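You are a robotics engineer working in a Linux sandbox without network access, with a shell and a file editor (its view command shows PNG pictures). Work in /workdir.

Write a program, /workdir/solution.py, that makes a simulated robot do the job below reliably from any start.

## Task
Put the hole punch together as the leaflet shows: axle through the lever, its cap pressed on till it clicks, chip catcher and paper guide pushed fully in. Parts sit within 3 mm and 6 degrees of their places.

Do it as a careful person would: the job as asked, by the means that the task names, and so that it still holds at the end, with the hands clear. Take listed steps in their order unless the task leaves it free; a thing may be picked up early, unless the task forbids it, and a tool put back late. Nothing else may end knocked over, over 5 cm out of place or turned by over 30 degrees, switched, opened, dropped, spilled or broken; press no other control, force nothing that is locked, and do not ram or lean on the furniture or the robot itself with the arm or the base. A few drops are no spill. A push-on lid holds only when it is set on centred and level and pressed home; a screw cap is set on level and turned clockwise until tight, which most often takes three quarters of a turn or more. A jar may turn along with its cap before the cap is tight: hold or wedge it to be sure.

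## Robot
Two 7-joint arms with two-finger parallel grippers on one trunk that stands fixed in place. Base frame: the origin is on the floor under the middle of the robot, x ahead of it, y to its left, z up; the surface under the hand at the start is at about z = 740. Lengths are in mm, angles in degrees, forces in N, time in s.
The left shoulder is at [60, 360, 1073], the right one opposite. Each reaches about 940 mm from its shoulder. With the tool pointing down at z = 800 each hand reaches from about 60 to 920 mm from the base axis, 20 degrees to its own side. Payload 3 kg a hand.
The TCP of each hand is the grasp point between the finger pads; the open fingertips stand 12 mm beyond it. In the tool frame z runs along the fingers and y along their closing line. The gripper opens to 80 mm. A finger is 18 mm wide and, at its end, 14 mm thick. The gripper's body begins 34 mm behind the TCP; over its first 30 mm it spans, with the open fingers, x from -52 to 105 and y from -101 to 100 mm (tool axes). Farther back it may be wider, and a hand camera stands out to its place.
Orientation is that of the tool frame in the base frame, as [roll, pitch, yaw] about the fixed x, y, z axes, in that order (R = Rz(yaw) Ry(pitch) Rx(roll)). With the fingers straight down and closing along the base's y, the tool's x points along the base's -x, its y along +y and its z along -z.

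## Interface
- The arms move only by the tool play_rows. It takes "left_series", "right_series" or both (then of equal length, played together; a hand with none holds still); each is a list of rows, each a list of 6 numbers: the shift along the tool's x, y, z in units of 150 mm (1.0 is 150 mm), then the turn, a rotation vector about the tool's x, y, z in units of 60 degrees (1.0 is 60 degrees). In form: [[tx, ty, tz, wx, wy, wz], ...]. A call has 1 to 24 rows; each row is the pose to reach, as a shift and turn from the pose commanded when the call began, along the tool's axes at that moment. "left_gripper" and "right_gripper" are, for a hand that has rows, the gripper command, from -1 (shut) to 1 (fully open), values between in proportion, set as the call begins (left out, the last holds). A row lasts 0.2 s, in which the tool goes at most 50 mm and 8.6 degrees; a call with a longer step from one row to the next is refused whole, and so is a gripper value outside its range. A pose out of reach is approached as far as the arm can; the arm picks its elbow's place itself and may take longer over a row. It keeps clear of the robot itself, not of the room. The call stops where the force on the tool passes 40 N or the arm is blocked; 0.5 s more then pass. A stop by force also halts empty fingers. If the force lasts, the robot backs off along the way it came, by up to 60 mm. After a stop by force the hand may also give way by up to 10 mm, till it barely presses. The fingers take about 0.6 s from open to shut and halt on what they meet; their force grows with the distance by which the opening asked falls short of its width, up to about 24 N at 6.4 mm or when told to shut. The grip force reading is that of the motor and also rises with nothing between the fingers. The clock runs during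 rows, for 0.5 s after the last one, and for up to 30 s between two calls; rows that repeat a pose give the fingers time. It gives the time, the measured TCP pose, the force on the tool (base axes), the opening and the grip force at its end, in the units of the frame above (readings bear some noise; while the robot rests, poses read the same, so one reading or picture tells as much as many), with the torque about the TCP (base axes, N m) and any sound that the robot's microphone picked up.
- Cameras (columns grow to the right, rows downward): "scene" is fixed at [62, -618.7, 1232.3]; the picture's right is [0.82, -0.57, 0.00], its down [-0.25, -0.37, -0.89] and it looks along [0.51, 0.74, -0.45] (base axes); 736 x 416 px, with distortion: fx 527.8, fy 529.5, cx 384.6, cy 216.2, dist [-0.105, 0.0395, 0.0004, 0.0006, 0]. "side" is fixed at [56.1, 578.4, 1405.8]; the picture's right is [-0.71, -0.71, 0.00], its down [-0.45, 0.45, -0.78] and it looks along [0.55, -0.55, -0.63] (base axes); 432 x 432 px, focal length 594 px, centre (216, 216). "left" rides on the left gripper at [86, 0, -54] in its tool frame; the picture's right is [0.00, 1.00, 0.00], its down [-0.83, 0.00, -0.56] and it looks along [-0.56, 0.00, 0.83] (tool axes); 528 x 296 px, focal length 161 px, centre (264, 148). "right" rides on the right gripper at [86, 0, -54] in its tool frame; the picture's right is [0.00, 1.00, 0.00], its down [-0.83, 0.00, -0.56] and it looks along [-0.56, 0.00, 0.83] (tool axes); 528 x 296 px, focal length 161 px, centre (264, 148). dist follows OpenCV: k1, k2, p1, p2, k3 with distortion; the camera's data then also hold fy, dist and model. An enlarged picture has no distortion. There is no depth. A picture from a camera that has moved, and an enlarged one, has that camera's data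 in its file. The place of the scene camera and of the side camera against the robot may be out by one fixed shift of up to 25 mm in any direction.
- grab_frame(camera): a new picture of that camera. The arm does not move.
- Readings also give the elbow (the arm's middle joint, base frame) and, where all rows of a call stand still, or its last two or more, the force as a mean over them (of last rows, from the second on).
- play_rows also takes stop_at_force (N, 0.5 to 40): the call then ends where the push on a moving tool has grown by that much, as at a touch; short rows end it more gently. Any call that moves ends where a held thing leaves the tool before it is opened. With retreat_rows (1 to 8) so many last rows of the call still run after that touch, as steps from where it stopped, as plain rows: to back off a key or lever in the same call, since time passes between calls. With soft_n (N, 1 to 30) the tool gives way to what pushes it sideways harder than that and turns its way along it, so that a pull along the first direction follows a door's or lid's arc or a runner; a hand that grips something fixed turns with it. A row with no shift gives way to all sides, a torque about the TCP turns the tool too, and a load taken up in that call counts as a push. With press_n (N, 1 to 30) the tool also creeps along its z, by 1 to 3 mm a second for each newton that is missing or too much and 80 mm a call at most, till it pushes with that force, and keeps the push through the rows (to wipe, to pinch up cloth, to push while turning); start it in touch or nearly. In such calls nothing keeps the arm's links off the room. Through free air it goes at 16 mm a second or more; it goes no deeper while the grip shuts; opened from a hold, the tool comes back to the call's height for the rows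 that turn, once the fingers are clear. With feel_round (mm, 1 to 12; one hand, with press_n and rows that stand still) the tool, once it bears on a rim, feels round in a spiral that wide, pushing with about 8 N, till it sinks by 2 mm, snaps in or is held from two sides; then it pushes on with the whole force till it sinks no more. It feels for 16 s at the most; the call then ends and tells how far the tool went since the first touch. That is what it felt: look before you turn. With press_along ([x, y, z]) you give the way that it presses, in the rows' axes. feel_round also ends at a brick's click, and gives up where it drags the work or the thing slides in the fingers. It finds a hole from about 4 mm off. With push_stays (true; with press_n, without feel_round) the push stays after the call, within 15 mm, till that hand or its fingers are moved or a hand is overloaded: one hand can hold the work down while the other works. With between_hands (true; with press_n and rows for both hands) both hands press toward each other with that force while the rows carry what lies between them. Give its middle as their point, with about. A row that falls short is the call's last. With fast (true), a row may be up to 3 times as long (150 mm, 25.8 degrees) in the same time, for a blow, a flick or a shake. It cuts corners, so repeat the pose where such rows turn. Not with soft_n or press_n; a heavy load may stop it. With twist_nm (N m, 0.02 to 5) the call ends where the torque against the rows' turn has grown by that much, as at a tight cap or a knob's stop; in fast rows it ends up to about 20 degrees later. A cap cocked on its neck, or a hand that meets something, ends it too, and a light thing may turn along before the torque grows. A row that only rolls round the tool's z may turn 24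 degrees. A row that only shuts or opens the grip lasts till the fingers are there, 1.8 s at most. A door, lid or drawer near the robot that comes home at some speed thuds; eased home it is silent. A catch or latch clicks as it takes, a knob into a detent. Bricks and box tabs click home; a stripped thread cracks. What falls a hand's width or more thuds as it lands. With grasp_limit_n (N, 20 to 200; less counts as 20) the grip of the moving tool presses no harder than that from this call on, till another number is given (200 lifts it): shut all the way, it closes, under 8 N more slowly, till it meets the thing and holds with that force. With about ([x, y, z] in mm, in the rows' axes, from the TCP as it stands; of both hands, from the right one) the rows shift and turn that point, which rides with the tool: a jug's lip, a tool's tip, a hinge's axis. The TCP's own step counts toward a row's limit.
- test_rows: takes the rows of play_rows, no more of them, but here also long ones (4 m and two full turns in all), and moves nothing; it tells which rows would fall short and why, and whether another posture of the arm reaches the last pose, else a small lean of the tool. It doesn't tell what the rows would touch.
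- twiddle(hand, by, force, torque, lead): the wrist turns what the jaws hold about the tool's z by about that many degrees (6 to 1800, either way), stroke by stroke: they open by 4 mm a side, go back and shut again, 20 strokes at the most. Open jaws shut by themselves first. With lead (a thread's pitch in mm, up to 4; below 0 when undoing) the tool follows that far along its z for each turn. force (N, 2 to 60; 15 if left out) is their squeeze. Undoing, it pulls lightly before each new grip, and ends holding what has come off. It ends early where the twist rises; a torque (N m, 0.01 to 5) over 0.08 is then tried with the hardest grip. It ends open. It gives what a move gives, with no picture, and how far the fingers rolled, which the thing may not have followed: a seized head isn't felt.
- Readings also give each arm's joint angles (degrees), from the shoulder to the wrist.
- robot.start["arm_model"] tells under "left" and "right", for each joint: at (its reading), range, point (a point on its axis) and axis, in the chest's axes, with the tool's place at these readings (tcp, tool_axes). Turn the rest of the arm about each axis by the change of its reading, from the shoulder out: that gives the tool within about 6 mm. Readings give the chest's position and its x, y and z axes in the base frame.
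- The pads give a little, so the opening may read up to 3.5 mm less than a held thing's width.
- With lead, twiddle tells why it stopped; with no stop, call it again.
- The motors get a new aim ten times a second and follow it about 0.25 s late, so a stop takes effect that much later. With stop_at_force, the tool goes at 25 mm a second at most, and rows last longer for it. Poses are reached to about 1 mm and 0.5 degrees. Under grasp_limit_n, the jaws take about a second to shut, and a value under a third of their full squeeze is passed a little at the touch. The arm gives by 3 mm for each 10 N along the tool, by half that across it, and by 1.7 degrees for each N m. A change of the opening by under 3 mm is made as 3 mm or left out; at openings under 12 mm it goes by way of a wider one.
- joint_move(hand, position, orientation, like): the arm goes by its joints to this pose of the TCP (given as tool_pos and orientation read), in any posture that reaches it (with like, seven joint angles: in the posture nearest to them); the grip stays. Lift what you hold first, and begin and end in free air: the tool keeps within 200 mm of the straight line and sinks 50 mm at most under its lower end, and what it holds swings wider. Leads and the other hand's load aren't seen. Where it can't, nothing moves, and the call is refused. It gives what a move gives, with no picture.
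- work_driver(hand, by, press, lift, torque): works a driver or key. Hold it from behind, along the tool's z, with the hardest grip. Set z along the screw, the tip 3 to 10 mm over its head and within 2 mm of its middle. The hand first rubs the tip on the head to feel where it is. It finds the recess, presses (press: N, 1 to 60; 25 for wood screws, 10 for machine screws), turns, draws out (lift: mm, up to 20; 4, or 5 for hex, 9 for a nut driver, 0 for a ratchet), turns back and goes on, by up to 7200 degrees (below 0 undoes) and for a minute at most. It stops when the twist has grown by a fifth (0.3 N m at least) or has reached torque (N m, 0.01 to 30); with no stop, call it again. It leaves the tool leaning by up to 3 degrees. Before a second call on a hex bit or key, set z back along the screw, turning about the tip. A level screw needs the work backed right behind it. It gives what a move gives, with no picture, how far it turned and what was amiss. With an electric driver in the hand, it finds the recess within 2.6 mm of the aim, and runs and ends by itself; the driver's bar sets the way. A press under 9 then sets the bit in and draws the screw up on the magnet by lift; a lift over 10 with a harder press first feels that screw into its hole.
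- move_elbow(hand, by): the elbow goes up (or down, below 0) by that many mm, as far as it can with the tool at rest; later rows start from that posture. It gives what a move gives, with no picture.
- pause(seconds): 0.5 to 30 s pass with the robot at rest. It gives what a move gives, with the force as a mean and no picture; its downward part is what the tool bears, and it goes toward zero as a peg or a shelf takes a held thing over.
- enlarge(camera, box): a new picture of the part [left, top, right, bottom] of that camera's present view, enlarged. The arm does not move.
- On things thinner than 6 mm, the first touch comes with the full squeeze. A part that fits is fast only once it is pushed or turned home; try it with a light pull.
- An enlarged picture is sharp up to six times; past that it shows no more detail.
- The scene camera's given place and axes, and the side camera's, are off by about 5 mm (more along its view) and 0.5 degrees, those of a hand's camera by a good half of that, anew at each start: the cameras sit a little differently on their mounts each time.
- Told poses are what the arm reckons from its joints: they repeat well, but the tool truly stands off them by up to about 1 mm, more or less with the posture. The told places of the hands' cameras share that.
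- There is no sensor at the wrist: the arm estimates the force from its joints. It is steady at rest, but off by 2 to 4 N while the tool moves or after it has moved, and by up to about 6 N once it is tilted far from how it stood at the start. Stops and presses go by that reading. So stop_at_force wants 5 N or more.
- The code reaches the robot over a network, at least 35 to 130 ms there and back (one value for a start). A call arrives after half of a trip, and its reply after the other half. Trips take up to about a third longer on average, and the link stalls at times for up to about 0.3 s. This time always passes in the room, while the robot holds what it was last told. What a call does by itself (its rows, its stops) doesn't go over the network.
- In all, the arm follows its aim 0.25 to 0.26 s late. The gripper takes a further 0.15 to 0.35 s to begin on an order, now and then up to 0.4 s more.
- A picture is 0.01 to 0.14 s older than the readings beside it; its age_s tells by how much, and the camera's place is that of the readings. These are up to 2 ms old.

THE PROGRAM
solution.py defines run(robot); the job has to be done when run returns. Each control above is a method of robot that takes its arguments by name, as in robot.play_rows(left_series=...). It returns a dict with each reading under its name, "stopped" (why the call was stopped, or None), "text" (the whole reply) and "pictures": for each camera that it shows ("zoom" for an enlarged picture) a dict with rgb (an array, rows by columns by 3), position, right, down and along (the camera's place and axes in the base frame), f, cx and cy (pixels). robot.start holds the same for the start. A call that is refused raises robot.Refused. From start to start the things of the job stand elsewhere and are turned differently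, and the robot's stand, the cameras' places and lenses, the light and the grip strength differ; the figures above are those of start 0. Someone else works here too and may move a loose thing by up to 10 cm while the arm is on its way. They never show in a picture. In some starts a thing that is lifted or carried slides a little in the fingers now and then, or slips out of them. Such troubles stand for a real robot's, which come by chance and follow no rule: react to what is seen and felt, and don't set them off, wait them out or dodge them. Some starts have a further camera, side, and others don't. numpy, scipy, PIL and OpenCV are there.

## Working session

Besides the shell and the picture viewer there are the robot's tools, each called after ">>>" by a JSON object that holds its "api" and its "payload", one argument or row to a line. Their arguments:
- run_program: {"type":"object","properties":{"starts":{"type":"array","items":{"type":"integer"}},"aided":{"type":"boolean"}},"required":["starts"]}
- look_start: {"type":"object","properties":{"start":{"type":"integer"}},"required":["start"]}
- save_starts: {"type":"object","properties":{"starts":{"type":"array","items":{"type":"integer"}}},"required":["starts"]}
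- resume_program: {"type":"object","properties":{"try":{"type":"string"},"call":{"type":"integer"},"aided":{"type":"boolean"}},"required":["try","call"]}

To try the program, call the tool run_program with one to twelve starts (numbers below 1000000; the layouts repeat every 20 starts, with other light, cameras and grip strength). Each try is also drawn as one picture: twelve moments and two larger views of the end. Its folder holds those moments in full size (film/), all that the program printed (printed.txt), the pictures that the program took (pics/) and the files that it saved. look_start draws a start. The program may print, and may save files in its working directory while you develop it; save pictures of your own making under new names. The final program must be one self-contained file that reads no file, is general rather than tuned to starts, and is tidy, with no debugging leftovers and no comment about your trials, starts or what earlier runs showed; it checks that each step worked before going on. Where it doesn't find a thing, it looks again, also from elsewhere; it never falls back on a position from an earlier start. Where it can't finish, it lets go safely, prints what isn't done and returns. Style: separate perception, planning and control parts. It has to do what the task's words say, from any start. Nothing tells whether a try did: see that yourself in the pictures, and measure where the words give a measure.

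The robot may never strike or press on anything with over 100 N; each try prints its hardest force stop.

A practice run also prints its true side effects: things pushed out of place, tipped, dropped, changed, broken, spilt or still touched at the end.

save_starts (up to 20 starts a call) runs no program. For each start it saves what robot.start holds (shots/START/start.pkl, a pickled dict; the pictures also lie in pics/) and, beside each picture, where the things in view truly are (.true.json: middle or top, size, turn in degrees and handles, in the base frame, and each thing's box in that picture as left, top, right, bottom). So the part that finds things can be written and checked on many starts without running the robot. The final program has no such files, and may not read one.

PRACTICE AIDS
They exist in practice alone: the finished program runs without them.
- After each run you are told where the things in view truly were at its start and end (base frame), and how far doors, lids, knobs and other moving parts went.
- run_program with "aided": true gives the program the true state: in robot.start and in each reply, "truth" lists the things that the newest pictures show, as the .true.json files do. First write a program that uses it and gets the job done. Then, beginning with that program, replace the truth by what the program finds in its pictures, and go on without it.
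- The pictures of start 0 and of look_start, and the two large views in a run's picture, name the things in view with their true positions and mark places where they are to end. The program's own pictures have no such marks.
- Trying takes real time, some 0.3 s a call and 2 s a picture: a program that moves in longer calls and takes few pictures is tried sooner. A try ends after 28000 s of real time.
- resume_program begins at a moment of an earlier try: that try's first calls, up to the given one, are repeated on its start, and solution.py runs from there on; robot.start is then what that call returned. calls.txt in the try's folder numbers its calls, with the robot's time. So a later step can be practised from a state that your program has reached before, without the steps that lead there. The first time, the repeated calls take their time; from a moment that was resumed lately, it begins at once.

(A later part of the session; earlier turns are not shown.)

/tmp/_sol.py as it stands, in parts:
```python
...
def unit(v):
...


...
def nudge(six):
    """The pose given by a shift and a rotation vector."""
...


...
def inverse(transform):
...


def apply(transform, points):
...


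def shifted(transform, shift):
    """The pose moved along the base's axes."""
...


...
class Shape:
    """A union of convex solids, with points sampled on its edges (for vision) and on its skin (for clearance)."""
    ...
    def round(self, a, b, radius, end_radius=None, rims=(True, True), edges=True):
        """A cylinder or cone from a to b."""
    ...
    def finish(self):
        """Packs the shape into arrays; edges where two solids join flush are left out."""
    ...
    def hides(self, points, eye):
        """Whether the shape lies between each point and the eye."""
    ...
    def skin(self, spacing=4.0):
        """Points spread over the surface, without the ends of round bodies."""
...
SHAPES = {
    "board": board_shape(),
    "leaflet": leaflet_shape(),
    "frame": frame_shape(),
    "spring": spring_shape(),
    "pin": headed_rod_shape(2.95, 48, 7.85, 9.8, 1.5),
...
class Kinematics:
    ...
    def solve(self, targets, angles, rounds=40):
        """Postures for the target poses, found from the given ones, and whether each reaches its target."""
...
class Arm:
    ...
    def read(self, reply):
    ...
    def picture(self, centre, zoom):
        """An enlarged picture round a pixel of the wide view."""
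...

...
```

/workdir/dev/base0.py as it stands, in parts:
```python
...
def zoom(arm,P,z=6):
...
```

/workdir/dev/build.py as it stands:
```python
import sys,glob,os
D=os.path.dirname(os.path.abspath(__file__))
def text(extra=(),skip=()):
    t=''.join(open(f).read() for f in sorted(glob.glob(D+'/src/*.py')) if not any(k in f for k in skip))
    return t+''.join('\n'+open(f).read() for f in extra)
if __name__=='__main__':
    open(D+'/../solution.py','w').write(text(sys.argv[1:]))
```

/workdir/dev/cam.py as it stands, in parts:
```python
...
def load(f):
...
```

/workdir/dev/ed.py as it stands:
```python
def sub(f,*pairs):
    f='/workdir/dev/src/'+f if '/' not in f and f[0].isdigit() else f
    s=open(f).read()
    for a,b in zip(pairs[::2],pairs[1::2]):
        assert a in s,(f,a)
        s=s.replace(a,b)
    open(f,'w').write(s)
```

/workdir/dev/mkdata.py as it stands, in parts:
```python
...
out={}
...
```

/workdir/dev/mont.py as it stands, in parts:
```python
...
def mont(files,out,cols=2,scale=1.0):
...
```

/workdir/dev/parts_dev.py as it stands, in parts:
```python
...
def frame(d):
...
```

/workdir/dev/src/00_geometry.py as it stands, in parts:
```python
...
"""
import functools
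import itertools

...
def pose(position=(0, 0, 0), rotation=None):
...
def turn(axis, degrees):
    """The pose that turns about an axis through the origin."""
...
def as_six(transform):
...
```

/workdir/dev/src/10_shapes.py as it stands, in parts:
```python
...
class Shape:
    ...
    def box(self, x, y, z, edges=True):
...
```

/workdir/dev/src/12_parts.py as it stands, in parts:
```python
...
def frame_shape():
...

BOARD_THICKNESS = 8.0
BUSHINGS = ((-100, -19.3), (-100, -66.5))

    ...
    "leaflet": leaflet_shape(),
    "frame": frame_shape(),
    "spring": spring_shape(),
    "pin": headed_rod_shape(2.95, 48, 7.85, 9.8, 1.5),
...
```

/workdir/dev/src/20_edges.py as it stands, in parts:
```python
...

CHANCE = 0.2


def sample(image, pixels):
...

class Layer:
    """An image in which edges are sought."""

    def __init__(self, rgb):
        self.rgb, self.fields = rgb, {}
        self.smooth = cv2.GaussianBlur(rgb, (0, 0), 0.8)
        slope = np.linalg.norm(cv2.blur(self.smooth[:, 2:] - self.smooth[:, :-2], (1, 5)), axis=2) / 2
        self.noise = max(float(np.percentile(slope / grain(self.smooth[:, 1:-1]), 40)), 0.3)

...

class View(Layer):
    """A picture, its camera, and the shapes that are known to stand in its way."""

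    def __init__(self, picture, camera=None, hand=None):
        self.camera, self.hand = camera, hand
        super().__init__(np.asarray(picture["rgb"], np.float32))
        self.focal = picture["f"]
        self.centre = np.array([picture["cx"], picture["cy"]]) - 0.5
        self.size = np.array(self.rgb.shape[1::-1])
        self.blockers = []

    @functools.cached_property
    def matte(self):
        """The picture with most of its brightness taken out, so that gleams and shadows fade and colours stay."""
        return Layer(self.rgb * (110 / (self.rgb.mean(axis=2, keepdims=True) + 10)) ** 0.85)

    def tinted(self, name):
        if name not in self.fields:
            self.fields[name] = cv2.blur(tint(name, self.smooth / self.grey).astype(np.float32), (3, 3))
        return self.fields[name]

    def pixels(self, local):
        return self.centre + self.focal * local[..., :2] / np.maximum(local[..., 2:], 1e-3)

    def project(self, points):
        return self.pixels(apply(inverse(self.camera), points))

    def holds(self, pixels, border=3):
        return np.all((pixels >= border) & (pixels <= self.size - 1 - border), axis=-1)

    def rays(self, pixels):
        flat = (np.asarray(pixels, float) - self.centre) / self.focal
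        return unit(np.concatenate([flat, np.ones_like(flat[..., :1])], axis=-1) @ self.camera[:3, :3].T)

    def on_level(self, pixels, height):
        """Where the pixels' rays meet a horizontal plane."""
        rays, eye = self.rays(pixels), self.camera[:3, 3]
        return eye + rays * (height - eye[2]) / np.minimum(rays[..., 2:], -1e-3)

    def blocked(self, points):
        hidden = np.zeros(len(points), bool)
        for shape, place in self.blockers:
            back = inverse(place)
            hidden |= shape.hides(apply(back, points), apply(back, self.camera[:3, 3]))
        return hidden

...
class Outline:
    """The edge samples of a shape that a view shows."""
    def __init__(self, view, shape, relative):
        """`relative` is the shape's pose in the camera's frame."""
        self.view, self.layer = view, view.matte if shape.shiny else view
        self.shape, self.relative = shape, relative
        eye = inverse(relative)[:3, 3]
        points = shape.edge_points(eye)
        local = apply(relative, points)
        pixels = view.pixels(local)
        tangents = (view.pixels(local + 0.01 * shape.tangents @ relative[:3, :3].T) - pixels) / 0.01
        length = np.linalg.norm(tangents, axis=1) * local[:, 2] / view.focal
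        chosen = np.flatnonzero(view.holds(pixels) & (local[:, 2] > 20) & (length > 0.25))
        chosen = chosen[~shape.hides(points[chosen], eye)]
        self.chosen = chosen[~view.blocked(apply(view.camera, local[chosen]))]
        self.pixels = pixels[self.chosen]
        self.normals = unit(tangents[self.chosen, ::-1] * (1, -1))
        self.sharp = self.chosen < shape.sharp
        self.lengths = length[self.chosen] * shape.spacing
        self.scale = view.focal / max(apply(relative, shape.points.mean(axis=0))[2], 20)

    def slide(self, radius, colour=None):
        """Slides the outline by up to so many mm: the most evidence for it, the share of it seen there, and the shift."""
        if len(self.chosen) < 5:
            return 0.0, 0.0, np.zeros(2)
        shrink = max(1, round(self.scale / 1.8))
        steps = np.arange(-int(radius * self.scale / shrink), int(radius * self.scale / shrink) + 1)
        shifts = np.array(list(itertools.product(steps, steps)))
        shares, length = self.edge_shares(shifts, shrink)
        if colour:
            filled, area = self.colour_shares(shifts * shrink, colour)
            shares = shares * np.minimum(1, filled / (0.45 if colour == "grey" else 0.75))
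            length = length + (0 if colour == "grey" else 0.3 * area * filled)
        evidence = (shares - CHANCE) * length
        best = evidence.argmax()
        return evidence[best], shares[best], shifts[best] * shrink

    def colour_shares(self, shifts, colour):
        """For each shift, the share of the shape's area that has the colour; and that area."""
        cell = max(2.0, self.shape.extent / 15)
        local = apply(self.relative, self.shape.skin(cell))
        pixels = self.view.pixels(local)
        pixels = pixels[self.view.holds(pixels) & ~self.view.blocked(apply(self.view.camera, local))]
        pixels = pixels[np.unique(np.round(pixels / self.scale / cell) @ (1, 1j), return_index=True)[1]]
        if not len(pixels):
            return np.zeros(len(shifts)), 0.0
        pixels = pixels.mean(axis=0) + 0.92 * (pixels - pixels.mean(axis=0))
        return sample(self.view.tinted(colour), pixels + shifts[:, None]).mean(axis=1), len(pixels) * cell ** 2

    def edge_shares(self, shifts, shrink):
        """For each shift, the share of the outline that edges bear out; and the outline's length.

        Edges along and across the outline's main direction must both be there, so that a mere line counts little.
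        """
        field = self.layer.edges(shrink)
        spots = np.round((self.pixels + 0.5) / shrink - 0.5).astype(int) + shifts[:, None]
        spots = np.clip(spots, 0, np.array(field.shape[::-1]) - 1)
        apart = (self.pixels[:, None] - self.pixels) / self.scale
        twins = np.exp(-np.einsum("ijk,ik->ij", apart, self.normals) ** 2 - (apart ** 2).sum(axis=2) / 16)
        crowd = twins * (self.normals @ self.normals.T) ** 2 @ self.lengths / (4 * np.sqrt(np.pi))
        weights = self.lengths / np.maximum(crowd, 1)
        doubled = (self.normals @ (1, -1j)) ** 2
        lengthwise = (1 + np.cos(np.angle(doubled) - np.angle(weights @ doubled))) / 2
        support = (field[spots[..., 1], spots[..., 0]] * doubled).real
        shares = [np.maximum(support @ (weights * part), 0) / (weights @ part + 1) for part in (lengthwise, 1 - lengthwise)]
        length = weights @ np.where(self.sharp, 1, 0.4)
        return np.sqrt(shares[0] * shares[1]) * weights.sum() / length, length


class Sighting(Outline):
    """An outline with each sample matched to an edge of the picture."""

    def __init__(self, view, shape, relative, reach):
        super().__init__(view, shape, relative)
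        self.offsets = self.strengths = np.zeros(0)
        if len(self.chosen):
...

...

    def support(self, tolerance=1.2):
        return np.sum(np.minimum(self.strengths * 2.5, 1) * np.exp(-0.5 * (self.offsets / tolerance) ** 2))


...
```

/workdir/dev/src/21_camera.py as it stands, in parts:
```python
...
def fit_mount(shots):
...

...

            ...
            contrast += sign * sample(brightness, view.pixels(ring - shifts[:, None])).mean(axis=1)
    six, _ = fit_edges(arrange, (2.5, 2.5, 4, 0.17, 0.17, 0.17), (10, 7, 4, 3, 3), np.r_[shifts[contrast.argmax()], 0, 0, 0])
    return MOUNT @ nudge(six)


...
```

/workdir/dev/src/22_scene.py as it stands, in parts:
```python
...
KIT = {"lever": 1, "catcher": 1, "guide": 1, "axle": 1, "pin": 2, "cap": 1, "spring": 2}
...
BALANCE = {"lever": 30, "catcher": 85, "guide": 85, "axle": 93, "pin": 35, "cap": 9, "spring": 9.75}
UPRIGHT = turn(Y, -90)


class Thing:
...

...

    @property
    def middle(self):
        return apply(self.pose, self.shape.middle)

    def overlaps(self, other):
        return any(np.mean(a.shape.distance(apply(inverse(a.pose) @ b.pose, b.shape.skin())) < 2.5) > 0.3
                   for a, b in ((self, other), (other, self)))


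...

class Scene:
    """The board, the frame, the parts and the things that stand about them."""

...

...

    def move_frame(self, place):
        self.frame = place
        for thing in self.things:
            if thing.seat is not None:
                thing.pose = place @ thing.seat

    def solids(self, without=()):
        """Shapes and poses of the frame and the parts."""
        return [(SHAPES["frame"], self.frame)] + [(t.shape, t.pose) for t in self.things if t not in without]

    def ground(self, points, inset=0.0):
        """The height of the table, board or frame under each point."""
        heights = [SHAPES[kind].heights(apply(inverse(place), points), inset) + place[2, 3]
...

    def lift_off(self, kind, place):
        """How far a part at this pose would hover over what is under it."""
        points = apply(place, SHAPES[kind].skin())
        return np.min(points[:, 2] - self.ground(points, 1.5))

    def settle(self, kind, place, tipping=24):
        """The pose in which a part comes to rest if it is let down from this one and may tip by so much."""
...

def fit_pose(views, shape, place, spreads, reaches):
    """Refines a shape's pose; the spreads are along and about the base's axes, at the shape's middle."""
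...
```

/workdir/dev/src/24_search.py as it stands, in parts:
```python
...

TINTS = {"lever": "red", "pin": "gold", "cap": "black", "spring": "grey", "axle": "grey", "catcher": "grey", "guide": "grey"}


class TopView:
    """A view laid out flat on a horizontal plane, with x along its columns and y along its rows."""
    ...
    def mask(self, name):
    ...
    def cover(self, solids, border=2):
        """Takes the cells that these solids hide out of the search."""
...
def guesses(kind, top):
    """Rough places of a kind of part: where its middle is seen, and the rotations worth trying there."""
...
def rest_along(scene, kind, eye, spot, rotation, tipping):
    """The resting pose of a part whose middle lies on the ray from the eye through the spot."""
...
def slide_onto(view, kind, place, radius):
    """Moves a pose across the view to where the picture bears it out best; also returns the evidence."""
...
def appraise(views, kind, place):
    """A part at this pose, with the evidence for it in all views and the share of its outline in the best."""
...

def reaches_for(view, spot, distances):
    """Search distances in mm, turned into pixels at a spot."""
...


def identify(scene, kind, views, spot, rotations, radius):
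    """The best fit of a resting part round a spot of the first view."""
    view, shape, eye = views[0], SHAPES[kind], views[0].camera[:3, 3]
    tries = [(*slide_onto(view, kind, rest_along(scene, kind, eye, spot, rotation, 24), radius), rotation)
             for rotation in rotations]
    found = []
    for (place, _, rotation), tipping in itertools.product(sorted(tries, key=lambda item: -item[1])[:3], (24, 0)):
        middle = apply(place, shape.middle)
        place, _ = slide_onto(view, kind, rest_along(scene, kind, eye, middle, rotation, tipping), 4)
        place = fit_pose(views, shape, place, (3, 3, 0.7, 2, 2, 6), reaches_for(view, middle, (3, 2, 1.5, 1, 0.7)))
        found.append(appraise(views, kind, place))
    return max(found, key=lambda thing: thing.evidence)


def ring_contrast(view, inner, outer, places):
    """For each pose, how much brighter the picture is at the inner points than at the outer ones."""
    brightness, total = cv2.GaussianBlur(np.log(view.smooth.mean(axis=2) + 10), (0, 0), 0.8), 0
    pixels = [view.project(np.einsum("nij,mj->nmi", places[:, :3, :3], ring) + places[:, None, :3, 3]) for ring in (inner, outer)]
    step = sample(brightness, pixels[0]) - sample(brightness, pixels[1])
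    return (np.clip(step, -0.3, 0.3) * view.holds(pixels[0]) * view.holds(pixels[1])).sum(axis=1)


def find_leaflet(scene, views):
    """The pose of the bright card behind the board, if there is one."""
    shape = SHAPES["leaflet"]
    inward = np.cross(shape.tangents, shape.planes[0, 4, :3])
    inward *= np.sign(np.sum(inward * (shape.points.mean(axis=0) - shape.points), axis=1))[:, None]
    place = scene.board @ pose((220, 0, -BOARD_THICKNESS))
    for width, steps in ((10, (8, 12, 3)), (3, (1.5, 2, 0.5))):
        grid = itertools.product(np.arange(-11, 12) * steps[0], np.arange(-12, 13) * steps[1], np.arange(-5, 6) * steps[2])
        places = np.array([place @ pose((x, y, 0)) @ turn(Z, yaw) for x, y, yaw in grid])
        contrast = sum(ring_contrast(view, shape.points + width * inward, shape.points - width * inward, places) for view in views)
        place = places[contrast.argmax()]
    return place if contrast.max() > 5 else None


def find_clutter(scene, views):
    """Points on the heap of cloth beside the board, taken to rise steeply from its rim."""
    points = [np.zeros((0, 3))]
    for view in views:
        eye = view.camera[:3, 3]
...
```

```bash
cd /workdir/dev; python3 - <<'E'
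from lib import *
import glob
fs=sorted(glob.glob('../runs/010_start5/pics/*zoom.png'))
ims=[cv2.imread(f) for f in fs[4:]]
print(len(ims),ims[0].shape)
mont(ims,'/tmp/m.png',4,0.6)
E
cat mont.py; ls ../runs/003_start0/pics ../runs/004_start0/pics ../pics
```

```text
16 (296, 528, 3)
import sys,cv2,numpy as np
def mont(files,out,cols=2,scale=1.0):
    ims=[cv2.imread(f) if isinstance(f,str) else f for f in files]
    ims=[cv2.resize(i,None,fx=scale,fy=scale,interpolation=cv2.INTER_CUBIC) for i in ims]
    h=max(i.shape[0] for i in ims);w=max(i.shape[1] for i in ims)
    rows=(len(ims)+cols-1)//cols
    M=np.zeros((rows*h,cols*w,3),np.uint8)
    for k,i in enumerate(ims): M[k//cols*h:k//cols*h+i.shape[0],k%cols*w:k%cols*w+i.shape[1]]=i
    cv2.imwrite(out,M)
if __name__=='__main__':
    mont(sys.argv[4:],sys.argv[1],int(sys.argv[2]),float(sys.argv[3]))
../pics:

../runs/003_start0/pics:
000_left.json
000_left.png
000_right.json
000_right.png
000_scene.json
000_scene.png
000_side.json
000_side.png
001_zoom.json
001_zoom.png

../runs/004_start0/pics:
000_left.json
000_left.png
000_right.json
000_right.png
000_scene.json
000_scene.png
000_side.json
000_side.png
003_zoom.json
003_zoom.png
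004_zoom.json
004_zoom.png
005_zoom.json
005_zoom.png
006_zoom.json
006_zoom.png
007_zoom.json
007_zoom.png
008_zoom.json
008_zoom.png
009_zoom.json
009_zoom.png
012_zoom.json
012_zoom.png
013_zoom.json
013_zoom.png
014_zoom.json
014_zoom.png
```

View /tmp/m.png

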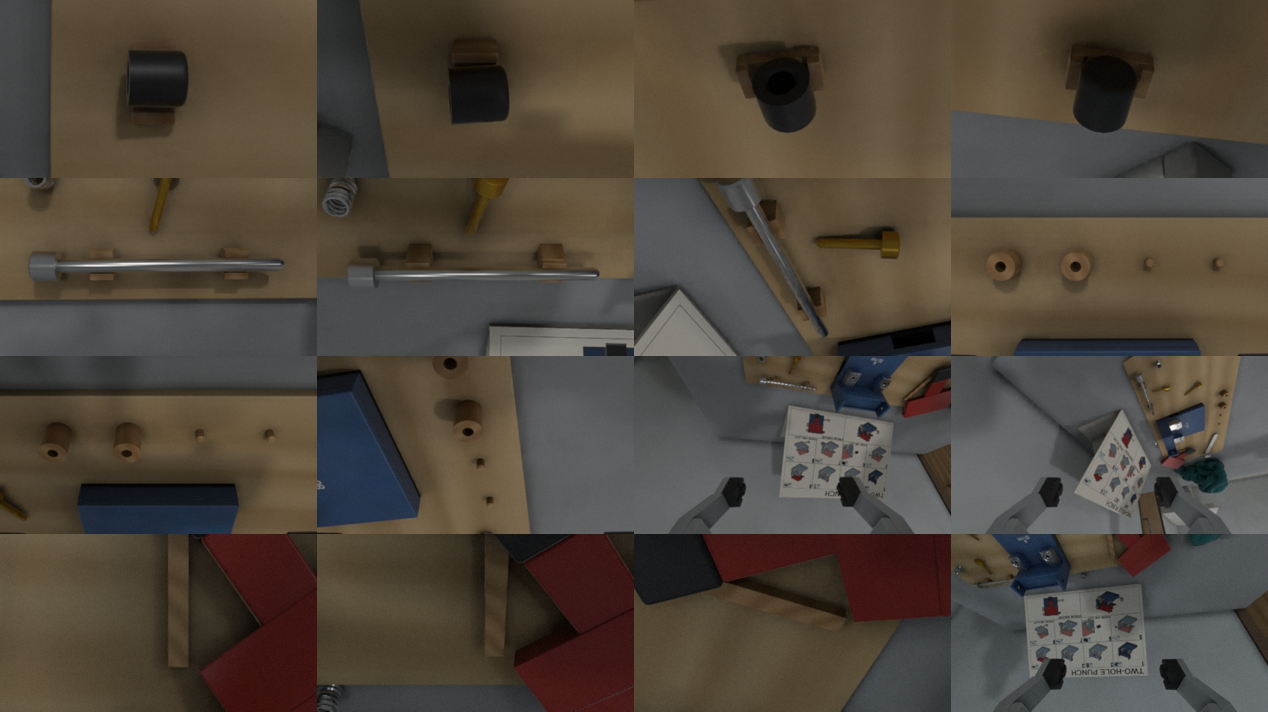

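```bash
cd /workdir; python3 dump.py | grep '=='; python3 - <<'E'
import pickle
for s in range(20):
    d=pickle.load(open(f'shots/{s}/start.pkl','rb'))
    print(s,d['left_tool_pos'],d['left_orientation'],d['right_tool_pos'],d['right_orientation'],d['pictures']['scene']['rgb'].shape)
E
```

```text
== 0 {'scene': ([62, -619, 1232], 527.8), 'side': ([56, 578, 1406], 593.5)} [0.2, 0.1, 1073.1]
== 1 {'scene': ([212, 749, 1155], 481.0), 'side': ([814, 635, 1455], 505.8)} [-0.0, -0.1, 1073.1]
== 2 {'scene': ([153, 765, 1066], 522.8), 'side': ([799, 660, 1379], 555.3)} [-0.1, -0.1, 1073.0]
== 3 {'scene': ([104, -666, 1271], 527.8), 'side': ([313, 560, 1477], 480.1)} [-0.0, 0.0, 1073.0]
== 4 {'scene': ([61, -686, 1104], 527.8), 'side': ([909, -453, 1558], 500.4)} [-0.0, -0.0, 1072.9]
== 5 {'scene': ([143, 627, 1237], 527.8), 'side': ([54, -506, 1363], 509.6)} [-0.2, 0.1, 1072.8]
== 6 {'scene': ([503, -671, 1165], 492.5), 'side': ([807, 791, 1356], 500.1)} [0.1, 0.0, 1073.1]
== 7 {'scene': ([548, -765, 1179], 527.8), 'side': ([941, 600, 1470], 497.1)} [0.0, -0.0, 1072.9]
== 8 {'scene': ([40, 843, 1216], 527.8), 'side': ([884, -418, 1477], 515.7)} [-0.0, -0.0, 1073.0]
== 9 {'scene': ([93, 790, 1277], 527.8), 'side': ([41, -578, 1387], 593.5)} [0.0, 0.1, 1073.2]
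== 10 {'scene': ([289, 746, 1231], 520.6), 'side': ([1002, 340, 1557], 492.6)} [0.1, -0.0, 1073.1]
== 11 {'scene': ([232, 729, 1052], 527.8), 'side': ([787, 437, 1545], 488.0)} [0.0, -0.1, 1072.9]
== 12 {'scene': ([396, 737, 1194], 527.8), 'side': ([55, -675, 1442], 532.3)} [0.1, 0.1, 1072.9]
== 13 {'scene': ([223, 770, 1130], 527.8), 'side': ([849, -388, 1611], 490.6)} [0.0, 0.1, 1073.0]
== 14 {'scene': ([44, 734, 1072], 527.8), 'side': ([662, -413, 1614], 448.1)} [-0.1, 0.0, 1072.9]
== 15 {'scene': ([374, 873, 1184], 489.3), 'side': ([209, -557, 1327], 481.5)} [-0.1, -0.0, 1073.0]
== 16 {'scene': ([356, 803, 1186], 519.7), 'side': ([114, -556, 1360], 530.4)} [-0.0, -0.0, 1073.1]
== 17 {'scene': ([313, -717, 1091], 515.6), 'side': ([823, 559, 1468], 505.4)} [-0.1, -0.1, 1072.9]
== 18 {'scene': ([842, 725, 1053], 527.8), 'side': ([340, 628, 1435], 408.9)} [0.2, 0.1, 1073.0]
== 19 {'scene': ([290, 759, 1137], 527.8), 'side': ([1007, -340, 1581], 404.0)} [0.1, -0.1, 1073.1]
0 [651.6, 206.7, 1031.4] [-180.0, 0.0, -180.0] [471.9, -243.8, 1061.7] [-179.9, 0.0, -179.8] (416, 736, 3)
1 [491.5, 156.9, 1050.7] [180.0, -0.1, 180.0] [562.0, -230.1, 1077.8] [179.9, 0.2, -179.8] (416, 736, 3)
2 [452.3, 252.1, 1094.0] [179.9, -0.1, 179.8] [624.5, -217.1, 1025.2] [179.9, 0.0, 179.8] (416, 736, 3)
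3 [620.2, 147.3, 1103.7] [180.0, 0.0, 180.0] [464.1, -242.4, 1111.8] [-180.0, 0.0, -179.9] (416, 736, 3)
4 [621.8, 246.3, 1056.2] [-180.0, 0.0, -180.0] [549.1, -334.8, 1035.0] [-180.0, 0.0, 180.0] (416, 736, 3)
5 [520.0, 194.4, 1013.3] [-180.0, -0.1, -179.9] [567.9, -310.9, 1032.8] [-180.0, 0.0, -179.9] (416, 736, 3)
6 [514.1, 295.8, 1005.8] [-180.0, 0.0, -179.8] [486.6, -165.0, 1070.7] [180.0, 0.0, 179.9] (416, 736, 3)
7 [564.5, 355.8, 1090.5] [-180.0, 0.0, 180.0] [499.8, -125.5, 1099.5] [-180.0, 0.0, 180.0] (416, 736, 3)
8 [587.9, 333.4, 1011.6] [179.9, 0.0, 179.9] [578.5, -164.1, 1034.8] [180.0, 0.0, -179.9] (416, 736, 3)
9 [546.7, 260.2, 1102.2] [180.0, 0.0, -179.9] [577.7, -135.4, 1079.1] [-180.0, 0.0, -180.0] (416, 736, 3)
10 [503.6, 246.9, 1107.0] [180.0, 0.0, -180.0] [605.4, -186.9, 1037.3] [180.0, 0.0, -179.9] (416, 736, 3)
11 [482.8, 177.5, 1100.6] [-180.0, 0.0, -180.0] [499.3, -301.3, 1025.6] [-180.0, 0.0, -179.9] (416, 736, 3)
12 [590.2, 197.1, 1021.6] [180.0, 0.0, -179.9] [504.6, -271.3, 1096.3] [-180.0, 0.0, -180.0] (416, 736, 3)
13 [524.2, 246.3, 1009.9] [-180.0, 0.0, -179.9] [573.0, -210.9, 1033.8] [180.0, 0.0, 179.9] (416, 736, 3)
14 [507.7, 313.8, 1069.3] [180.0, 0.0, -179.9] [540.8, -177.8, 1024.9] [180.0, 0.0, -179.9] (416, 736, 3)
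15 [443.6, 297.1, 1040.2] [-180.0, 0.0, 180.0] [405.5, -62.3, 1112.2] [-180.0, 0.0, -179.9] (416, 736, 3)
16 [602.3, 298.7, 1050.2] [-180.0, 0.0, -180.0] [592.5, -215.9, 1040.6] [180.0, 0.0, -179.9] (416, 736, 3)
17 [511.0, 180.5, 1064.3] [180.0, 0.0, -180.0] [644.5, -210.0, 1069.8] [180.0, 0.0, 180.0] (416, 736, 3)
18 [565.7, 175.0, 1096.8] [-180.0, 0.0, 180.0] [619.7, -320.8, 1016.3] [-180.0, 0.0, -180.0] (416, 736, 3)
19 [549.5, 270.8, 1067.0] [180.0, 0.0, 180.0] [549.3, -183.5, 1006.6] [-180.0, 0.0, -179.9] (416, 736, 3)
```

```bash
cd /workdir/dev; cp -r src src_bak1; python3 - <<'E'
from ed import sub
# --- hand shapes
sub('12_parts.py','''BOARD_THICKNESS = 8.0
''','''@functools.cache
def fingers_shape(opening):
    shape = Shape()
    for side in (-1, 1):
        shape.box((-9, 9), side * (opening / 2 + np.array([0, 14])), (-7, 12), edges=False)
        shape.box((-11, 11), side * (opening / 2 + np.array([5, 27])), (-34, -7), edges=False)
    return shape.finish()


def palm_shape():
    """The gripper's body, its camera and the wrist, in the tool's frame."""
    shape = Shape()
    for x, half_width, z in (((-20, 20), 102, (-60, -34)), ((-20, 28), 102, (-110, -60)), ((-52, -20), 18, (-86, -47)),
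                             ((76, 110), 12, (-82, -48)), ((28, 90), 8, (-100, -74))):
        shape.box(x, (-half_width, half_width), z, edges=False)
    shape.round((0, 0, -110), (0, 0, -265), 46, 60, edges=False)
    return shape.finish()


BOARD_THICKNESS = 8.0
''','''    "frame": frame_shape(),
''','''    "palm": palm_shape(),
    "frame": frame_shape(),
''')
s=open('src/20_edges.py').read()
a=s.index('class View(Layer):');b=s.index('    @functools.cached_property\n    def matte')
s=s[:a]+'''class View(Layer):
    """A picture, its camera, and the shapes that are known to stand in its way.

    `tools` holds both hands' poses at that time; pictures from one posture of an arm have the same `station`.
    """

    def __init__(self, picture, camera=None, tools=None, station=None, blockers=()):
        super().__init__(np.asarray(picture["rgb"], np.float32))
        self.camera, self.tools, self.station, self.blockers = camera, tools, station, blockers
        self.focal = picture["f"]
        self.centre = np.array([picture["cx"], picture["cy"]]) - 0.5
        self.size = np.array(self.rgb.shape[1::-1])

'''+s[b:]
a=s.index('    def blocked(self, points):');b=s.index('    @functools.cached_property\n    def grey')
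s=s[:a]+s[b:]
s=s.replace('''class Layer:''','''def hidden(points, eye, blockers, own=None):
    """Whether any of the shapes, other than the points' own, lies between each point and the eye."""
    result = np.zeros(len(points), bool)
    rays = unit(points - eye)
    for shape, place in blockers:
        middle = apply(place, shape.middle) - eye
        near = np.flatnonzero(np.linalg.norm(np.cross(rays, middle), axis=1) < shape.extent)
        if shape is not own and len(near):
            back = inverse(place)
            result[near] |= shape.hides(apply(back, points[near]), apply(back, eye))
    return result


class Layer:''')
s=s.replace('''        self.chosen = chosen[~view.blocked(apply(view.camera, local[chosen]))]
        self.pixels = pixels[self.chosen]
''','''        self.chosen = chosen[~hidden(apply(view.camera, local[chosen]), view.camera[:3, 3], view.blockers, shape)]
        self.points, self.pixels = points[self.chosen], pixels[self.chosen]
''')
s=s.replace('''        self.scale = view.focal / max(apply(relative, shape.points.mean(axis=0))[2], 20)
''','''        self.scale = view.focal / (np.median(local[self.chosen, 2]) if len(self.chosen) else 200)
''')
s=s.replace('''        shares, length = self.edge_shares(shifts, shrink)
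''','''        shares, length = self.edge_shares(self.pixels + shrink * shifts[:, None], shrink)
''')
s=s.replace('''        pixels = pixels[self.view.holds(pixels) & ~self.view.blocked(apply(self.view.camera, local))]
''','''        blocked = hidden(apply(self.view.camera, local), self.view.camera[:3, 3], self.view.blockers, self.shape)
        pixels = pixels[self.view.holds(pixels) & ~blocked]
''')
s=s.replace('''    def edge_shares(self, shifts, shrink):
        """For each shift, the share of the outline that edges bear out; and the outline's length.
''','''    def edge_shares(self, pixels, shrink):
        """For each placing of the samples, the share of the outline that edges bear out; and the outline's length.
''')
s=s.replace('''        spots = np.round((self.pixels + 0.5) / shrink - 0.5).astype(int) + shifts[:, None]
        spots = np.clip(spots, 0, np.array(field.shape[::-1]) - 1)
''','''        spots = np.clip((pixels + 0.5) / shrink, 0, np.array(field.shape[::-1]) - 1).astype(int)
''')
s=s.replace('''    def __init__(self, view, shape, relative, reach):
        super().__init__(view, shape, relative)
        self.offsets''','''    def __init__(self, view, shape, relative, distance):
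        """Edges are sought within the distance, in mm."""
        super().__init__(view, shape, relative)
        self.reach = reach = max(distance * self.scale, 2.5)
        self.offsets''')
a=s.index('    def support(self')
s=s[:a].rstrip()+'''


def fit_edges(arrange, spreads, distances, start=None):
    """Finds the numbers that lay shapes onto the edges of pictures.

    `arrange(numbers)` lists (view, shape, pose in the camera's frame); `spreads` tell how far from zero each number
    is expected to be; `distances` are how far edges are sought in each round.
    """
    spreads = np.asarray(spreads, float)
    numbers = np.zeros(len(spreads)) if start is None else np.array(start, float)
    for distance in distances:
        items = arrange(numbers)
        sightings = [Sighting(*item, distance) for item in items]
        misses = np.concatenate([-s.offsets for s in sightings])
        strengths = np.concatenate([s.strengths for s in sightings])
        reach = np.concatenate([np.full(len(s.offsets), s.reach) for s in sightings])
        columns = []
        for probe in np.eye(len(numbers)) * 0.01:
            moved = [s.misses(new[1], new[2]) if new[1] is not old[1] or np.any(new[2] != old[2]) else -s.offsets
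                     for s, old, new in zip(sightings, items, arrange(numbers + probe))]
            columns.append((np.concatenate(moved) - misses) / 0.01)
        slopes = np.array(columns).T
        step = np.zeros(len(numbers))
        for scale in (0.8, 0.45, 0.3):
            weights = strengths / (1 + ((misses + slopes @ step) / (scale * reach)) ** 2) ** 2 / (0.7 + 0.35 * reach) ** 2
            normal = slopes.T @ (slopes * weights[:, None]) + np.diag(spreads ** -2.0)
            step = -np.linalg.solve(normal, slopes.T @ (weights * misses) + numbers / spreads ** 2)
        numbers = numbers + step
    return numbers


class Body:
    """A shape whose pose is sought; with a hand, the pose is relative to that hand's tool.

    The spreads tell how far it may be off along and about the axes of the base, at the shape's middle, or of the tool.
    """

    def __init__(self, shape, place, spreads, hand=None):
        self.shape, self.pose, self.spreads, self.hand = shape, place, spreads, hand

    def moved(self, six):
        pivot = np.zeros(3) if self.hand else apply(self.pose, self.shape.middle)
        return shifted(nudge(six) @ shifted(self.pose, -pivot), pivot)

    def carrier(self, view):
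        """The frame in which the pose is given, as seen from the view's camera."""
        return inverse(view.camera) @ (view.tools[self.hand] if self.hand else np.eye(4))

    def outline(self, view):
        return Outline(view, self.shape, self.carrier(view) @ self.pose)

    def search(self, views, limits, steps, blur):
        """Moves to the best of a grid of poses; edges count within about `blur` mm."""
        axes = [np.arange(-int(limit / step), int(limit / step) + 1) * step for limit, step in zip(limits, steps)]
        sixes = np.array(list(itertools.product(*axes)))
        poses = np.array([self.moved(six) for six in sixes])
        evidence = np.zeros(len(poses))
        for view in views:
            outline = self.outline(view)
            if len(outline.chosen) >= 5:
                relative = self.carrier(view) @ poses
                pixels = view.pixels(outline.points @ relative[:, :3, :3].transpose(0, 2, 1) + relative[:, None, :3, 3])
                shares, length = outline.edge_shares(pixels, max(1, round(outline.scale * blur / 1.5)))
                evidence += shares * length
        self.pose = poses[np.argmax(evidence * (1 - 0.05 * np.sum((sixes / np.maximum(limits, 1)) ** 2, axis=1)))]

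    def share(self, views):
        """The share of the visible outline that the pictures bear out."""
        outlines = [self.outline(view) for view in views]
        weights = [outline.lengths.sum() for outline in outlines]
        return np.dot([outline.slide(0.6)[1] for outline in outlines], weights) / max(sum(weights), 30)


def refine(views, bodies, distances, trusted=None):
    """Fits bodies to pictures together. A camera's place is off a little with each posture but the trusted one."""
    stations = list(dict.fromkeys(view.station for view in views if view.station != trusted))
    carriers = [[body.carrier(view) for body in bodies] for view in views]

    def arrange(numbers):
        sixes = numbers.reshape(-1, 6)
        places = [body.moved(six) for body, six in zip(bodies, sixes)]
        drifts = dict(zip(stations, map(nudge, sixes[len(bodies):])))
        return [(view, body.shape, drifts.get(view.station, np.eye(4)) @ carrier @ place)
                for view, row in zip(views, carriers) for body, carrier, place in zip(bodies, row, places)]

    spreads = np.concatenate([body.spreads for body in bodies] + [DRIFT] * len(stations))
    sixes = fit_edges(arrange, spreads, distances).reshape(-1, 6)
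    for body, six in zip(bodies, sixes):
        body.pose = body.moved(six)
    return dict(zip(stations, sixes[len(bodies):]))
'''
s=s.replace('CHANCE = 0.2\n','CHANCE = 0.2\nDRIFT = (1.0, 1.0, 1.0, 0.15, 0.15, 0.15)\n')
open('src/20_edges.py','w').write(s)
sub('21_camera.py','six, _ = fit_edges(arrange, (2.5, 2.5, 4, 0.17, 0.17, 0.17), (10, 7, 4, 3, 3), np.r_[shifts[contrast.argmax()], 0, 0, 0])',
 'start = np.r_[shifts[contrast.argmax()], 0, 0, 0]\n    six = fit_edges(arrange, (2.5, 2.5, 4, 0.17, 0.17, 0.17), (1.9, 1.3, 0.8, 0.55, 0.5), start)')
E
python3 - <<'E'
import pickle
S=pickle.load(open('/workdir/dev/survey.pkl','rb'))
d=S[22];print(d.keys(), [type(x) for x in d['left']], d['left'][0]['rgb'].shape, d['left'][2]['rgb'].shape)
E
cat mkdata.py; sed -n 1,60p p1.py
```

```text
dict_keys(['truth', 'F', 'left', 'right']) [<class 'dict'>, <class 'numpy.ndarray'>, <class 'dict'>] (800, 1008, 3) (296, 528, 3)
from lib import *
import time
out={}
for f in sorted(glob.glob('../runs/009*/log.pkl')):
    L=pickle.load(open(f,'rb'));s=int(f.split('start')[1].split('/')[0]);d={'truth':L['truth'],'F':L['F']}
    for h in('left','right'):
        t=time.time();m=fit_mount([(View(p),w) for p,w,t_ in L[h,'fing']]);p=stitch(L[h,'tiles']);p['rgb']=p['rgb'].astype(np.float16)
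        d[h]=(p,L[h,'tool']@m,L[h,'wide']);print(s,h,as_six(inverse(MOUNT)@m),round(time.time()-t,2))
    out[s]=d
pickle.dump(out,open('/workdir/dev/survey.pkl','wb'))
mont([np.clip(out[s][h][0]['rgb'][::-1,::-1,::-1].astype(float),0,255).astype(np.uint8) for s in(32,23) for h in('left','right')],'/tmp/m.png',2,0.95)
import pickle
def run(robot):
    A={h:Arm(robot,h) for h in('left','right')}
    tr={t['name']:t for t in robot.start['truth']}
    F=np.array(tr['punch frame']['centre'])-(0,0,47)
    log={'F':F,'start':{k:v for k,v in robot.start.items() if k!='pictures'}}
    for h,a in A.items():
        a.line(hand_pose((F[0]-45,F[1]+a.side*170,1130),0,-21),rest=2)
    for h,a in A.items():
        r=robot.grab_frame(camera=h);pic=r['pictures'][h];log[h,'wide']=pic;log[h,'tool']=a.tool
        log[h,'tiles']=[]
        for v in(37,100,163):
            for u in(204,324):
                r=robot.enlarge(camera=h,box=[u-66,v-37,u+66,v+37]);log[h,'tiles'].append(r['pictures']['zoom'])
        log[h,'fing']=[]
        for w,z in((80,2.4),(44,3.3),(14,4.4)):
            a.play([a.tool]*6,opening=w)
            hw=np.round(WIDE_SIZE/z/2).astype(int)
            r=robot.enlarge(camera=h,box=[int(264-hw[0]),int(220-hw[1]),int(264+hw[0]),int(220+hw[1])]);log[h,'fing'].append((r['pictures']['zoom'],a.opening,a.tool))
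    log['truth']=robot.start['truth']
    pickle.dump(log,open('log.pkl','wb'))
```

```bash
cd /workdir/dev; python3 - <<'E'
from ed import sub
s=open('src/20_edges.py').read()
a=s.index('def refine(')
s=s[:a]+'''def refine(views, bodies, distances, trusted=None):
    """Fits bodies to pictures together, and returns the views with their cameras corrected.

    A camera's place is off a little with each posture of its arm; the trusted station is the reference.
    """
    stations = list(dict.fromkeys(view.station for view in views))
    carriers = [[body.carrier(view) for body in bodies] for view in views]

    def arrange(numbers):
        sixes = numbers.reshape(-1, 6)
        places = [body.moved(six) for body, six in zip(bodies, sixes)]
        drifts = dict(zip(stations, map(nudge, sixes[len(bodies):])))
        return [(view, body.shape, drifts[view.station] @ carrier @ place)
                for view, row in zip(views, carriers) for body, carrier, place in zip(bodies, row, places)]

    spreads = [body.spreads for body in bodies] + [STEADY if station == trusted else DRIFT for station in stations]
    sixes = fit_edges(arrange, np.concatenate(spreads), distances).reshape(-1, 6)
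    for body, six in zip(bodies, sixes):
        body.pose = body.moved(six)
    views = [copy.copy(view) for view in views]
    for view in views:
        view.camera = view.camera @ inverse(nudge(sixes[len(bodies) + stations.index(view.station)]))
    return views
'''
s=s.replace('DRIFT = (1.0, 1.0, 1.0, 0.15, 0.15, 0.15)\n','DRIFT, STEADY = np.repeat([1.0, 0.15], 3), np.repeat([0.2, 0.1], 3)\n')
s=s.replace('''    @functools.cached_property
    def matte(self):
        """The picture with most of its brightness taken out, so that gleams and shadows fade and colours stay."""
        return Layer(self.rgb * (110 / (self.rgb.mean(axis=2, keepdims=True) + 10)) ** 0.85)
''','''    @property
    def matte(self):
        """The picture with most of its brightness taken out, so that gleams and shadows fade and colours stay."""
        if "matte" not in self.fields:
            self.fields["matte"] = Layer(self.rgb * (110 / (self.rgb.mean(axis=2, keepdims=True) + 10)) ** 0.85)
        return self.fields["matte"]
''')
s=s.replace('''        self.pose = poses[np.argmax(evidence * (1 - 0.05 * np.sum((sixes / np.maximum(limits, 1)) ** 2, axis=1)))]
''','''        self.pose = poses[np.argmax(evidence * (1 - 0.05 * np.sum((sixes / np.maximum(limits, 1)) ** 2, axis=1)))]
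        return evidence.max()
''')
s=s.replace('''"""Moves to the best of a grid of poses; edges count within about `blur` mm."""''','''"""Moves to the best of a grid of poses and returns the evidence for it; edges count within about `blur` mm."""''')
open('src/20_edges.py','w').write(s)
sub('00_geometry.py','import functools\n','import copy\nimport functools\n')
s=open('src/22_scene.py').read()
s=s[:s.index('def fit_pose')].rstrip()+'\n'
s=s.replace('''UPRIGHT = turn(Y, -90)
''','''UPRIGHT = turn(Y, -90)
TABLE_HEIGHT = 740.0
''')
s=s.replace('''    def move_frame(self, place):
        self.frame = place
        for thing in self.things:
            if thing.seat is not None:
                thing.pose = place @ thing.seat
''','''    def move_frame(self, place):
        self.frame = flattened(place, self.board[2, 3])
        for thing in self.things:
            if thing.seat is not None:
                thing.pose = self.frame @ thing.seat

    def loose(self, kind):
        return [thing for thing in self.things if thing.kind == kind and thing.seat is None]

    def fitted(self, kind):
        return [thing for thing in self.things if thing.kind == kind and thing.seat is not None]
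''')
s=s.replace('''class Scene:''','''def flattened(place, height):
    """The pose of something that stands flat at a height."""
    return pose((*place[:2, 3], height)) @ turn(Z, np.degrees(np.arctan2(place[1, 0], place[0, 0])))


class Scene:''')
s=s.replace('''    def lift_off(self, kind, place):
        """How far a part at this pose would hover over what is under it."""
        points = apply(place, SHAPES[kind].skin())
        return np.min(points[:, 2] - self.ground(points, 1.5))

''','')
s=s.replace('''    def ground(self''','''    def surroundings(self):
        return [(SHAPES["board"], self.board)] + [(SHAPES["leaflet"], self.leaflet)] * (self.leaflet is not None)

    def ground(self''')
open('src/22_scene.py','w').write(s)

s=open('src/24_search.py').read()
a=s.index('def reaches_for');b=s.index('def ring_contrast')
s=s[:a]+'''def identify(scene, kind, views, spot, rotations, radius):
    """The best fit of a resting part round a spot of the first view."""
    view, shape, eye = views[0], SHAPES[kind], views[0].camera[:3, 3]
    tries = []
    for rotation in rotations:
        place, evidence = slide_onto(view, kind, rest_along(scene, kind, eye, spot, rotation, 24), radius)
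        tries.append((place, rotation, evidence + sum(slide_onto(other, kind, place, 3)[1] for other in views[1:])))
    found = []
    for (place, rotation, _), tipping in itertools.product(sorted(tries, key=lambda item: -item[2])[:3], (24, 0)):
        place = rest_along(scene, kind, eye, apply(place, shape.middle), rotation, tipping)
        body = Body(shape, slide_onto(view, kind, place, 4)[0], (3, 3, 0.7, 2, 2, 6))
        found.append(appraise(refine(views, [body], (3, 2, 1.5, 1, 0.7), view.station), kind, body.pose))
    return max(found, key=lambda thing: thing.evidence)


def find_parts(scene, views):
    """Replaces the scene's loose parts by those that the views show best."""
    scene.things = [thing for thing in scene.things if thing.seat is not None]
    for view in views:
        view.blockers = list(view.blockers) + scene.solids()
    tops = []
    for view in views:
        eye, middle = view.camera[:3, 3], scene.board[:3, 3]
        top = TopView(view, (middle[0] - 390, eye[1] - 330), (middle[0] + 200, eye[1] + 330), middle[2] + 6)
        top.cover(scene.solids() + scene.surroundings()[1:])
        top.wanted = (top.points[..., 1] - middle[1]) * np.sign(eye[1] - middle[1]) > -25
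        tops.append(top)
    for kind in KIT:
        add_parts(scene, kind, tops)
        for top in tops:
            top.cover([(thing.shape, thing.pose) for thing in scene.loose(kind)])


def add_parts(scene, kind, tops):
    """Looks for a kind of part in top views, and keeps as many of the best finds as the kit has."""
    wanted, found = KIT[kind] - len(scene.fitted(kind)), scene.loose(kind)
    for top in tops * (wanted > 0):
        found += [identify(scene, kind, [top.view], spot, rotations, RADII.get(kind, 18)) for spot, rotations in guesses(kind, top)]
        if kind in RESTS:
            place, _ = slide_onto(top.view, kind, scene.board @ RESTS[kind], 4)
            found.append(appraise([top.view], kind, place))
    scene.things = [thing for thing in scene.things if thing not in found]
    for thing in sorted(found, key=lambda thing: -thing.evidence):
        others = scene.loose(kind)
        if thing.evidence > 0 and len(others) < wanted and not any(thing.overlaps(other) for other in others):
            scene.things.append(thing)


def blue_spot(views, height):
    """Roughly where the frame is, going by its colour."""
    spots = []
    for view in views:
        eye = view.camera[:3, 3]
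        top = TopView(view, eye[:2] - (350, 600), eye[:2] + 600, height + 35, 5.0)
        spots += [(cv2.GaussianBlur(top.mask("blue"), (0, 0), 10), top)]
    density, top = max(spots, key=lambda item: item[0].max())
    cell = np.unravel_index(density.argmax(), density.shape)
    return top.points[cell] - 35 * Z if density[cell] > 0.2 else None


def find_frame(views, spot):
    """The frame's pose, from a rough place and with any heading."""
    bodies = [Body(SHAPES["frame"], pose(spot) @ turn(Z, yaw), (5, 5, 0.5, 0.1, 0.1, 3)) for yaw in range(-180, 180, 12)]
    body = max(bodies, key=lambda body: body.search(views, (45, 45, 0, 0, 0, 4), (5, 5, 1, 1, 1, 4), 4))
    body.search(views, (6, 6, 0, 0, 0, 4), (1.5, 1.5, 1, 1, 1, 1), 1.5)
    return body.pose if body.share(refine(views, [body], (3, 2, 1.5, 1))) > 0.3 else None


def find_board(views, frame):
    """The pose of the board on which the frame stands."""
    body = Body(SHAPES["board"], flattened(frame, frame[2, 3]), (3, 3, 0.05, 0.02, 0.02, 1))
    body.search(views, (70, 70, 0, 0, 0, 6), (5, 5, 1, 1, 1, 1.5), 4)
    refine(views, [body], (6, 4, 2, 1.5))
    return flattened(body.pose, frame[2, 3])


'''+s[b:]
s=s.replace('''"guide": "grey"}
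''','''"guide": "grey"}
RADII = {"spring": 6, "cap": 5, "pin": 14}
RESTS = {"axle": pose((104.5, -102, 18.3)) @ turn(Z, -90), "cap": pose((-21, -263, 13.9)) @ turn(Z, 90)}
''')
open('src/24_search.py','w').write(s)
E
cat > t10.py <<'E'
from lib import *
import time,sys,os
S=pickle.load(open('survey.pkl','rb'))
NM={'return spring':'spring','punch pin':'pin','punch lever':'lever','lever axle':'axle','axle cap':'cap','chip catcher':'catcher','paper guide':'guide'}
for s in map(int,sys.argv[1:]):
    d=S[s];sc=Scene();F=d['F'];t0=time.time()
    W=[View(d[h][2],d[h][1]) for h in('left','right')];V=[View(d[h][0],d[h][1],station=h) for h in('left','right')]
    spot=blue_spot(W,748);fr=find_frame(V,spot);t1=time.time();sc.board=find_board(V,fr);sc.move_frame(fr)
    print(s,'spot',spot-F,'frame',as_six(shifted(fr,-F)),'board',as_six(shifted(sc.board,-F)),'%.1f %.1f'%(t1-t0,time.time()-t1))
    sc.leaflet=find_leaflet(sc,W);sc.clutter=find_clutter(sc,W);t0=time.time()
    find_parts(sc,V)
    print('  ',' | '.join('%s %.0f %.2f e%.0f'%(t.kind,t.evidence,t.share,min([np.linalg.norm(t.middle-q['centre']) for q in d['truth'] if NM.get(q['name'])==t.kind]+[999])) for t in sc.things),'%.0fs'%(time.time()-t0))
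    pickle.dump((sc.frame,sc.board,sc.leaflet,sc.clutter,[(t.kind,t.pose) for t in sc.things]),open(f'/workdir/dev/scene{s}.pkl','wb'))
E
export OMP_NUM_THREADS=1 OPENBLAS_NUM_THREADS=1; (python3 t10.py 22 23 25 26 32 > /tmp/a.txt 2>&1 & sleep 2; python3 t10.py 34 35 36 37 38 > /tmp/b.txt 2>&1; wait); cat /tmp/a.txt /tmp/b.txt
```

```text
22 spot [9.11 0.06 0.  ] frame [0.45 0.52 0.   0.   0.01 0.07] board [-29.9    0.62   0.     0.     0.     0.11] 5.4 0.3
   lever 1135 0.49 e2 | catcher 173 0.42 e2 | guide 154 0.48 e1 | axle 64 0.38 e2 | pin 93 0.52 e2 | pin 78 0.48 e3 | cap 64 0.55 e1 | spring 26 0.50 e1 | spring 21 0.41 e0 17s
23 spot [ 3.39 -0.3   0.  ] frame [-0.51 -0.03 -0.15  0.    0.06 -0.06] board [-30.72   0.15  -0.15   0.     0.    -0.05] 5.0 0.3
   lever 1284 0.55 e2 | catcher 177 0.38 e1 | guide 123 0.42 e2 | axle 53 0.35 e1 | pin 74 0.45 e1 | pin 59 0.40 e2 | cap 58 0.51 e1 | spring 32 0.57 e2 | spring 27 0.41 e2 15s
25 spot [2.1  0.08 0.  ] frame [-0.3   0.35 -0.25  0.01  0.04  0.06] board [-30.76   0.45  -0.25   0.     0.     0.04] 5.0 0.3
   lever 1450 0.59 e2 | catcher 202 0.41 e1 | guide 126 0.52 e2 | axle 61 0.37 e1 | pin 82 0.49 e1 | pin 73 0.45 e2 | cap 58 0.53 e1 | spring 19 0.40 e1 | spring 12 0.31 e4 15s
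26 spot [9.25 2.4  0.  ] frame [ 0.5   0.43 -0.1   0.02  0.02  0.  ] board [-29.67   0.58  -0.1    0.     0.    -0.01] 4.7 0.3
   lever 1299 0.54 e2 | catcher 290 0.48 e0 | guide 160 0.50 e0 | axle 46 0.33 e2 | pin 77 0.47 e1 | pin 57 0.41 e2 | cap 61 0.54 e1 | spring 30 0.47 e1 | spring 3 0.23 e452 15s
32 spot [ 6.82 -0.55  0.  ] frame [ 0.58 -0.57 -0.02 -0.02  0.06 -0.02] board [-29.64  -0.47  -0.02   0.     0.    -0.02] 4.5 0.3
   lever 1006 0.47 e2 | catcher 253 0.46 e1 | guide 117 0.45 e1 | axle 42 0.32 e1 | pin 71 0.47 e2 | pin 66 0.43 e2 | cap 47 0.49 e1 | spring 22 0.38 e6 | spring 19 0.39 e1 16s
34 spot [9.19 0.2  0.  ] frame [ 0.61  0.58 -0.02  0.04  0.   -0.01] board [-29.67   0.58  -0.02   0.     0.    -0.01] 5.1 0.3
   lever 909 0.44 e2 | catcher 221 0.47 e1 | guide 116 0.41 e2 | axle 61 0.37 e1 | pin 69 0.45 e2 | pin 38 0.44 e1 | cap 61 0.56 e1 | spring 28 0.74 e2 | spring 25 0.48 e1 16s
35 spot [11.9  -1.85  0.  ] frame [ 0.66  0.02 -0.09 -0.01 -0.   -0.05] board [-29.51   0.04  -0.09   0.     0.    -0.04] 5.0 0.3
   lever 950 0.44 e1 | catcher 181 0.45 e0 | guide 130 0.44 e1 | axle 51 0.34 e1 | pin 60 0.42 e1 | pin 50 0.38 e2 | cap 51 0.48 e1 | spring 26 0.54 e1 | spring 25 0.50 e1 14s
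36 spot [3.68 0.92 0.  ] frame [ 1.75  0.8  -0.09  0.01 -0.    0.1 ] board [-28.53   0.88  -0.09   0.     0.     0.11] 4.6 0.3
   lever 1090 0.49 e3 | catcher 126 0.33 e5 | guide 139 0.56 e1 | axle 56 0.36 e2 | pin 64 0.44 e2 | pin 59 0.43 e1 | cap 60 0.54 e1 | spring 32 0.59 e2 | spring 25 0.54 e2 14s
37 spot [8.33 0.93 0.  ] frame [ 0.86  0.04 -0.1  -0.02  0.01  0.  ] board [-29.19   0.01  -0.1    0.     0.     0.02] 4.6 0.3
   lever 1116 0.49 e1 | catcher 169 0.43 e0 | guide 117 0.48 e2 | axle 43 0.32 e1 | pin 81 0.49 e2 | pin 68 0.44 e1 | cap 46 0.47 e1 | spring 28 0.51 e1 | spring 25 0.44 e1 16s
38 spot [6.91 0.73 0.  ] frame [ 0.88 -0.15  0.13  0.    0.03  0.03] board [-29.41   0.03   0.13   0.     0.     0.01] 4.5 0.3
   lever 1515 0.60 e3 | catcher 185 0.39 e1 | guide 131 0.44 e0 | axle 57 0.36 e1 | pin 89 0.52 e1 | pin 58 0.40 e2 | cap 50 0.48 e1 | spring 23 0.52 e1 15s
```

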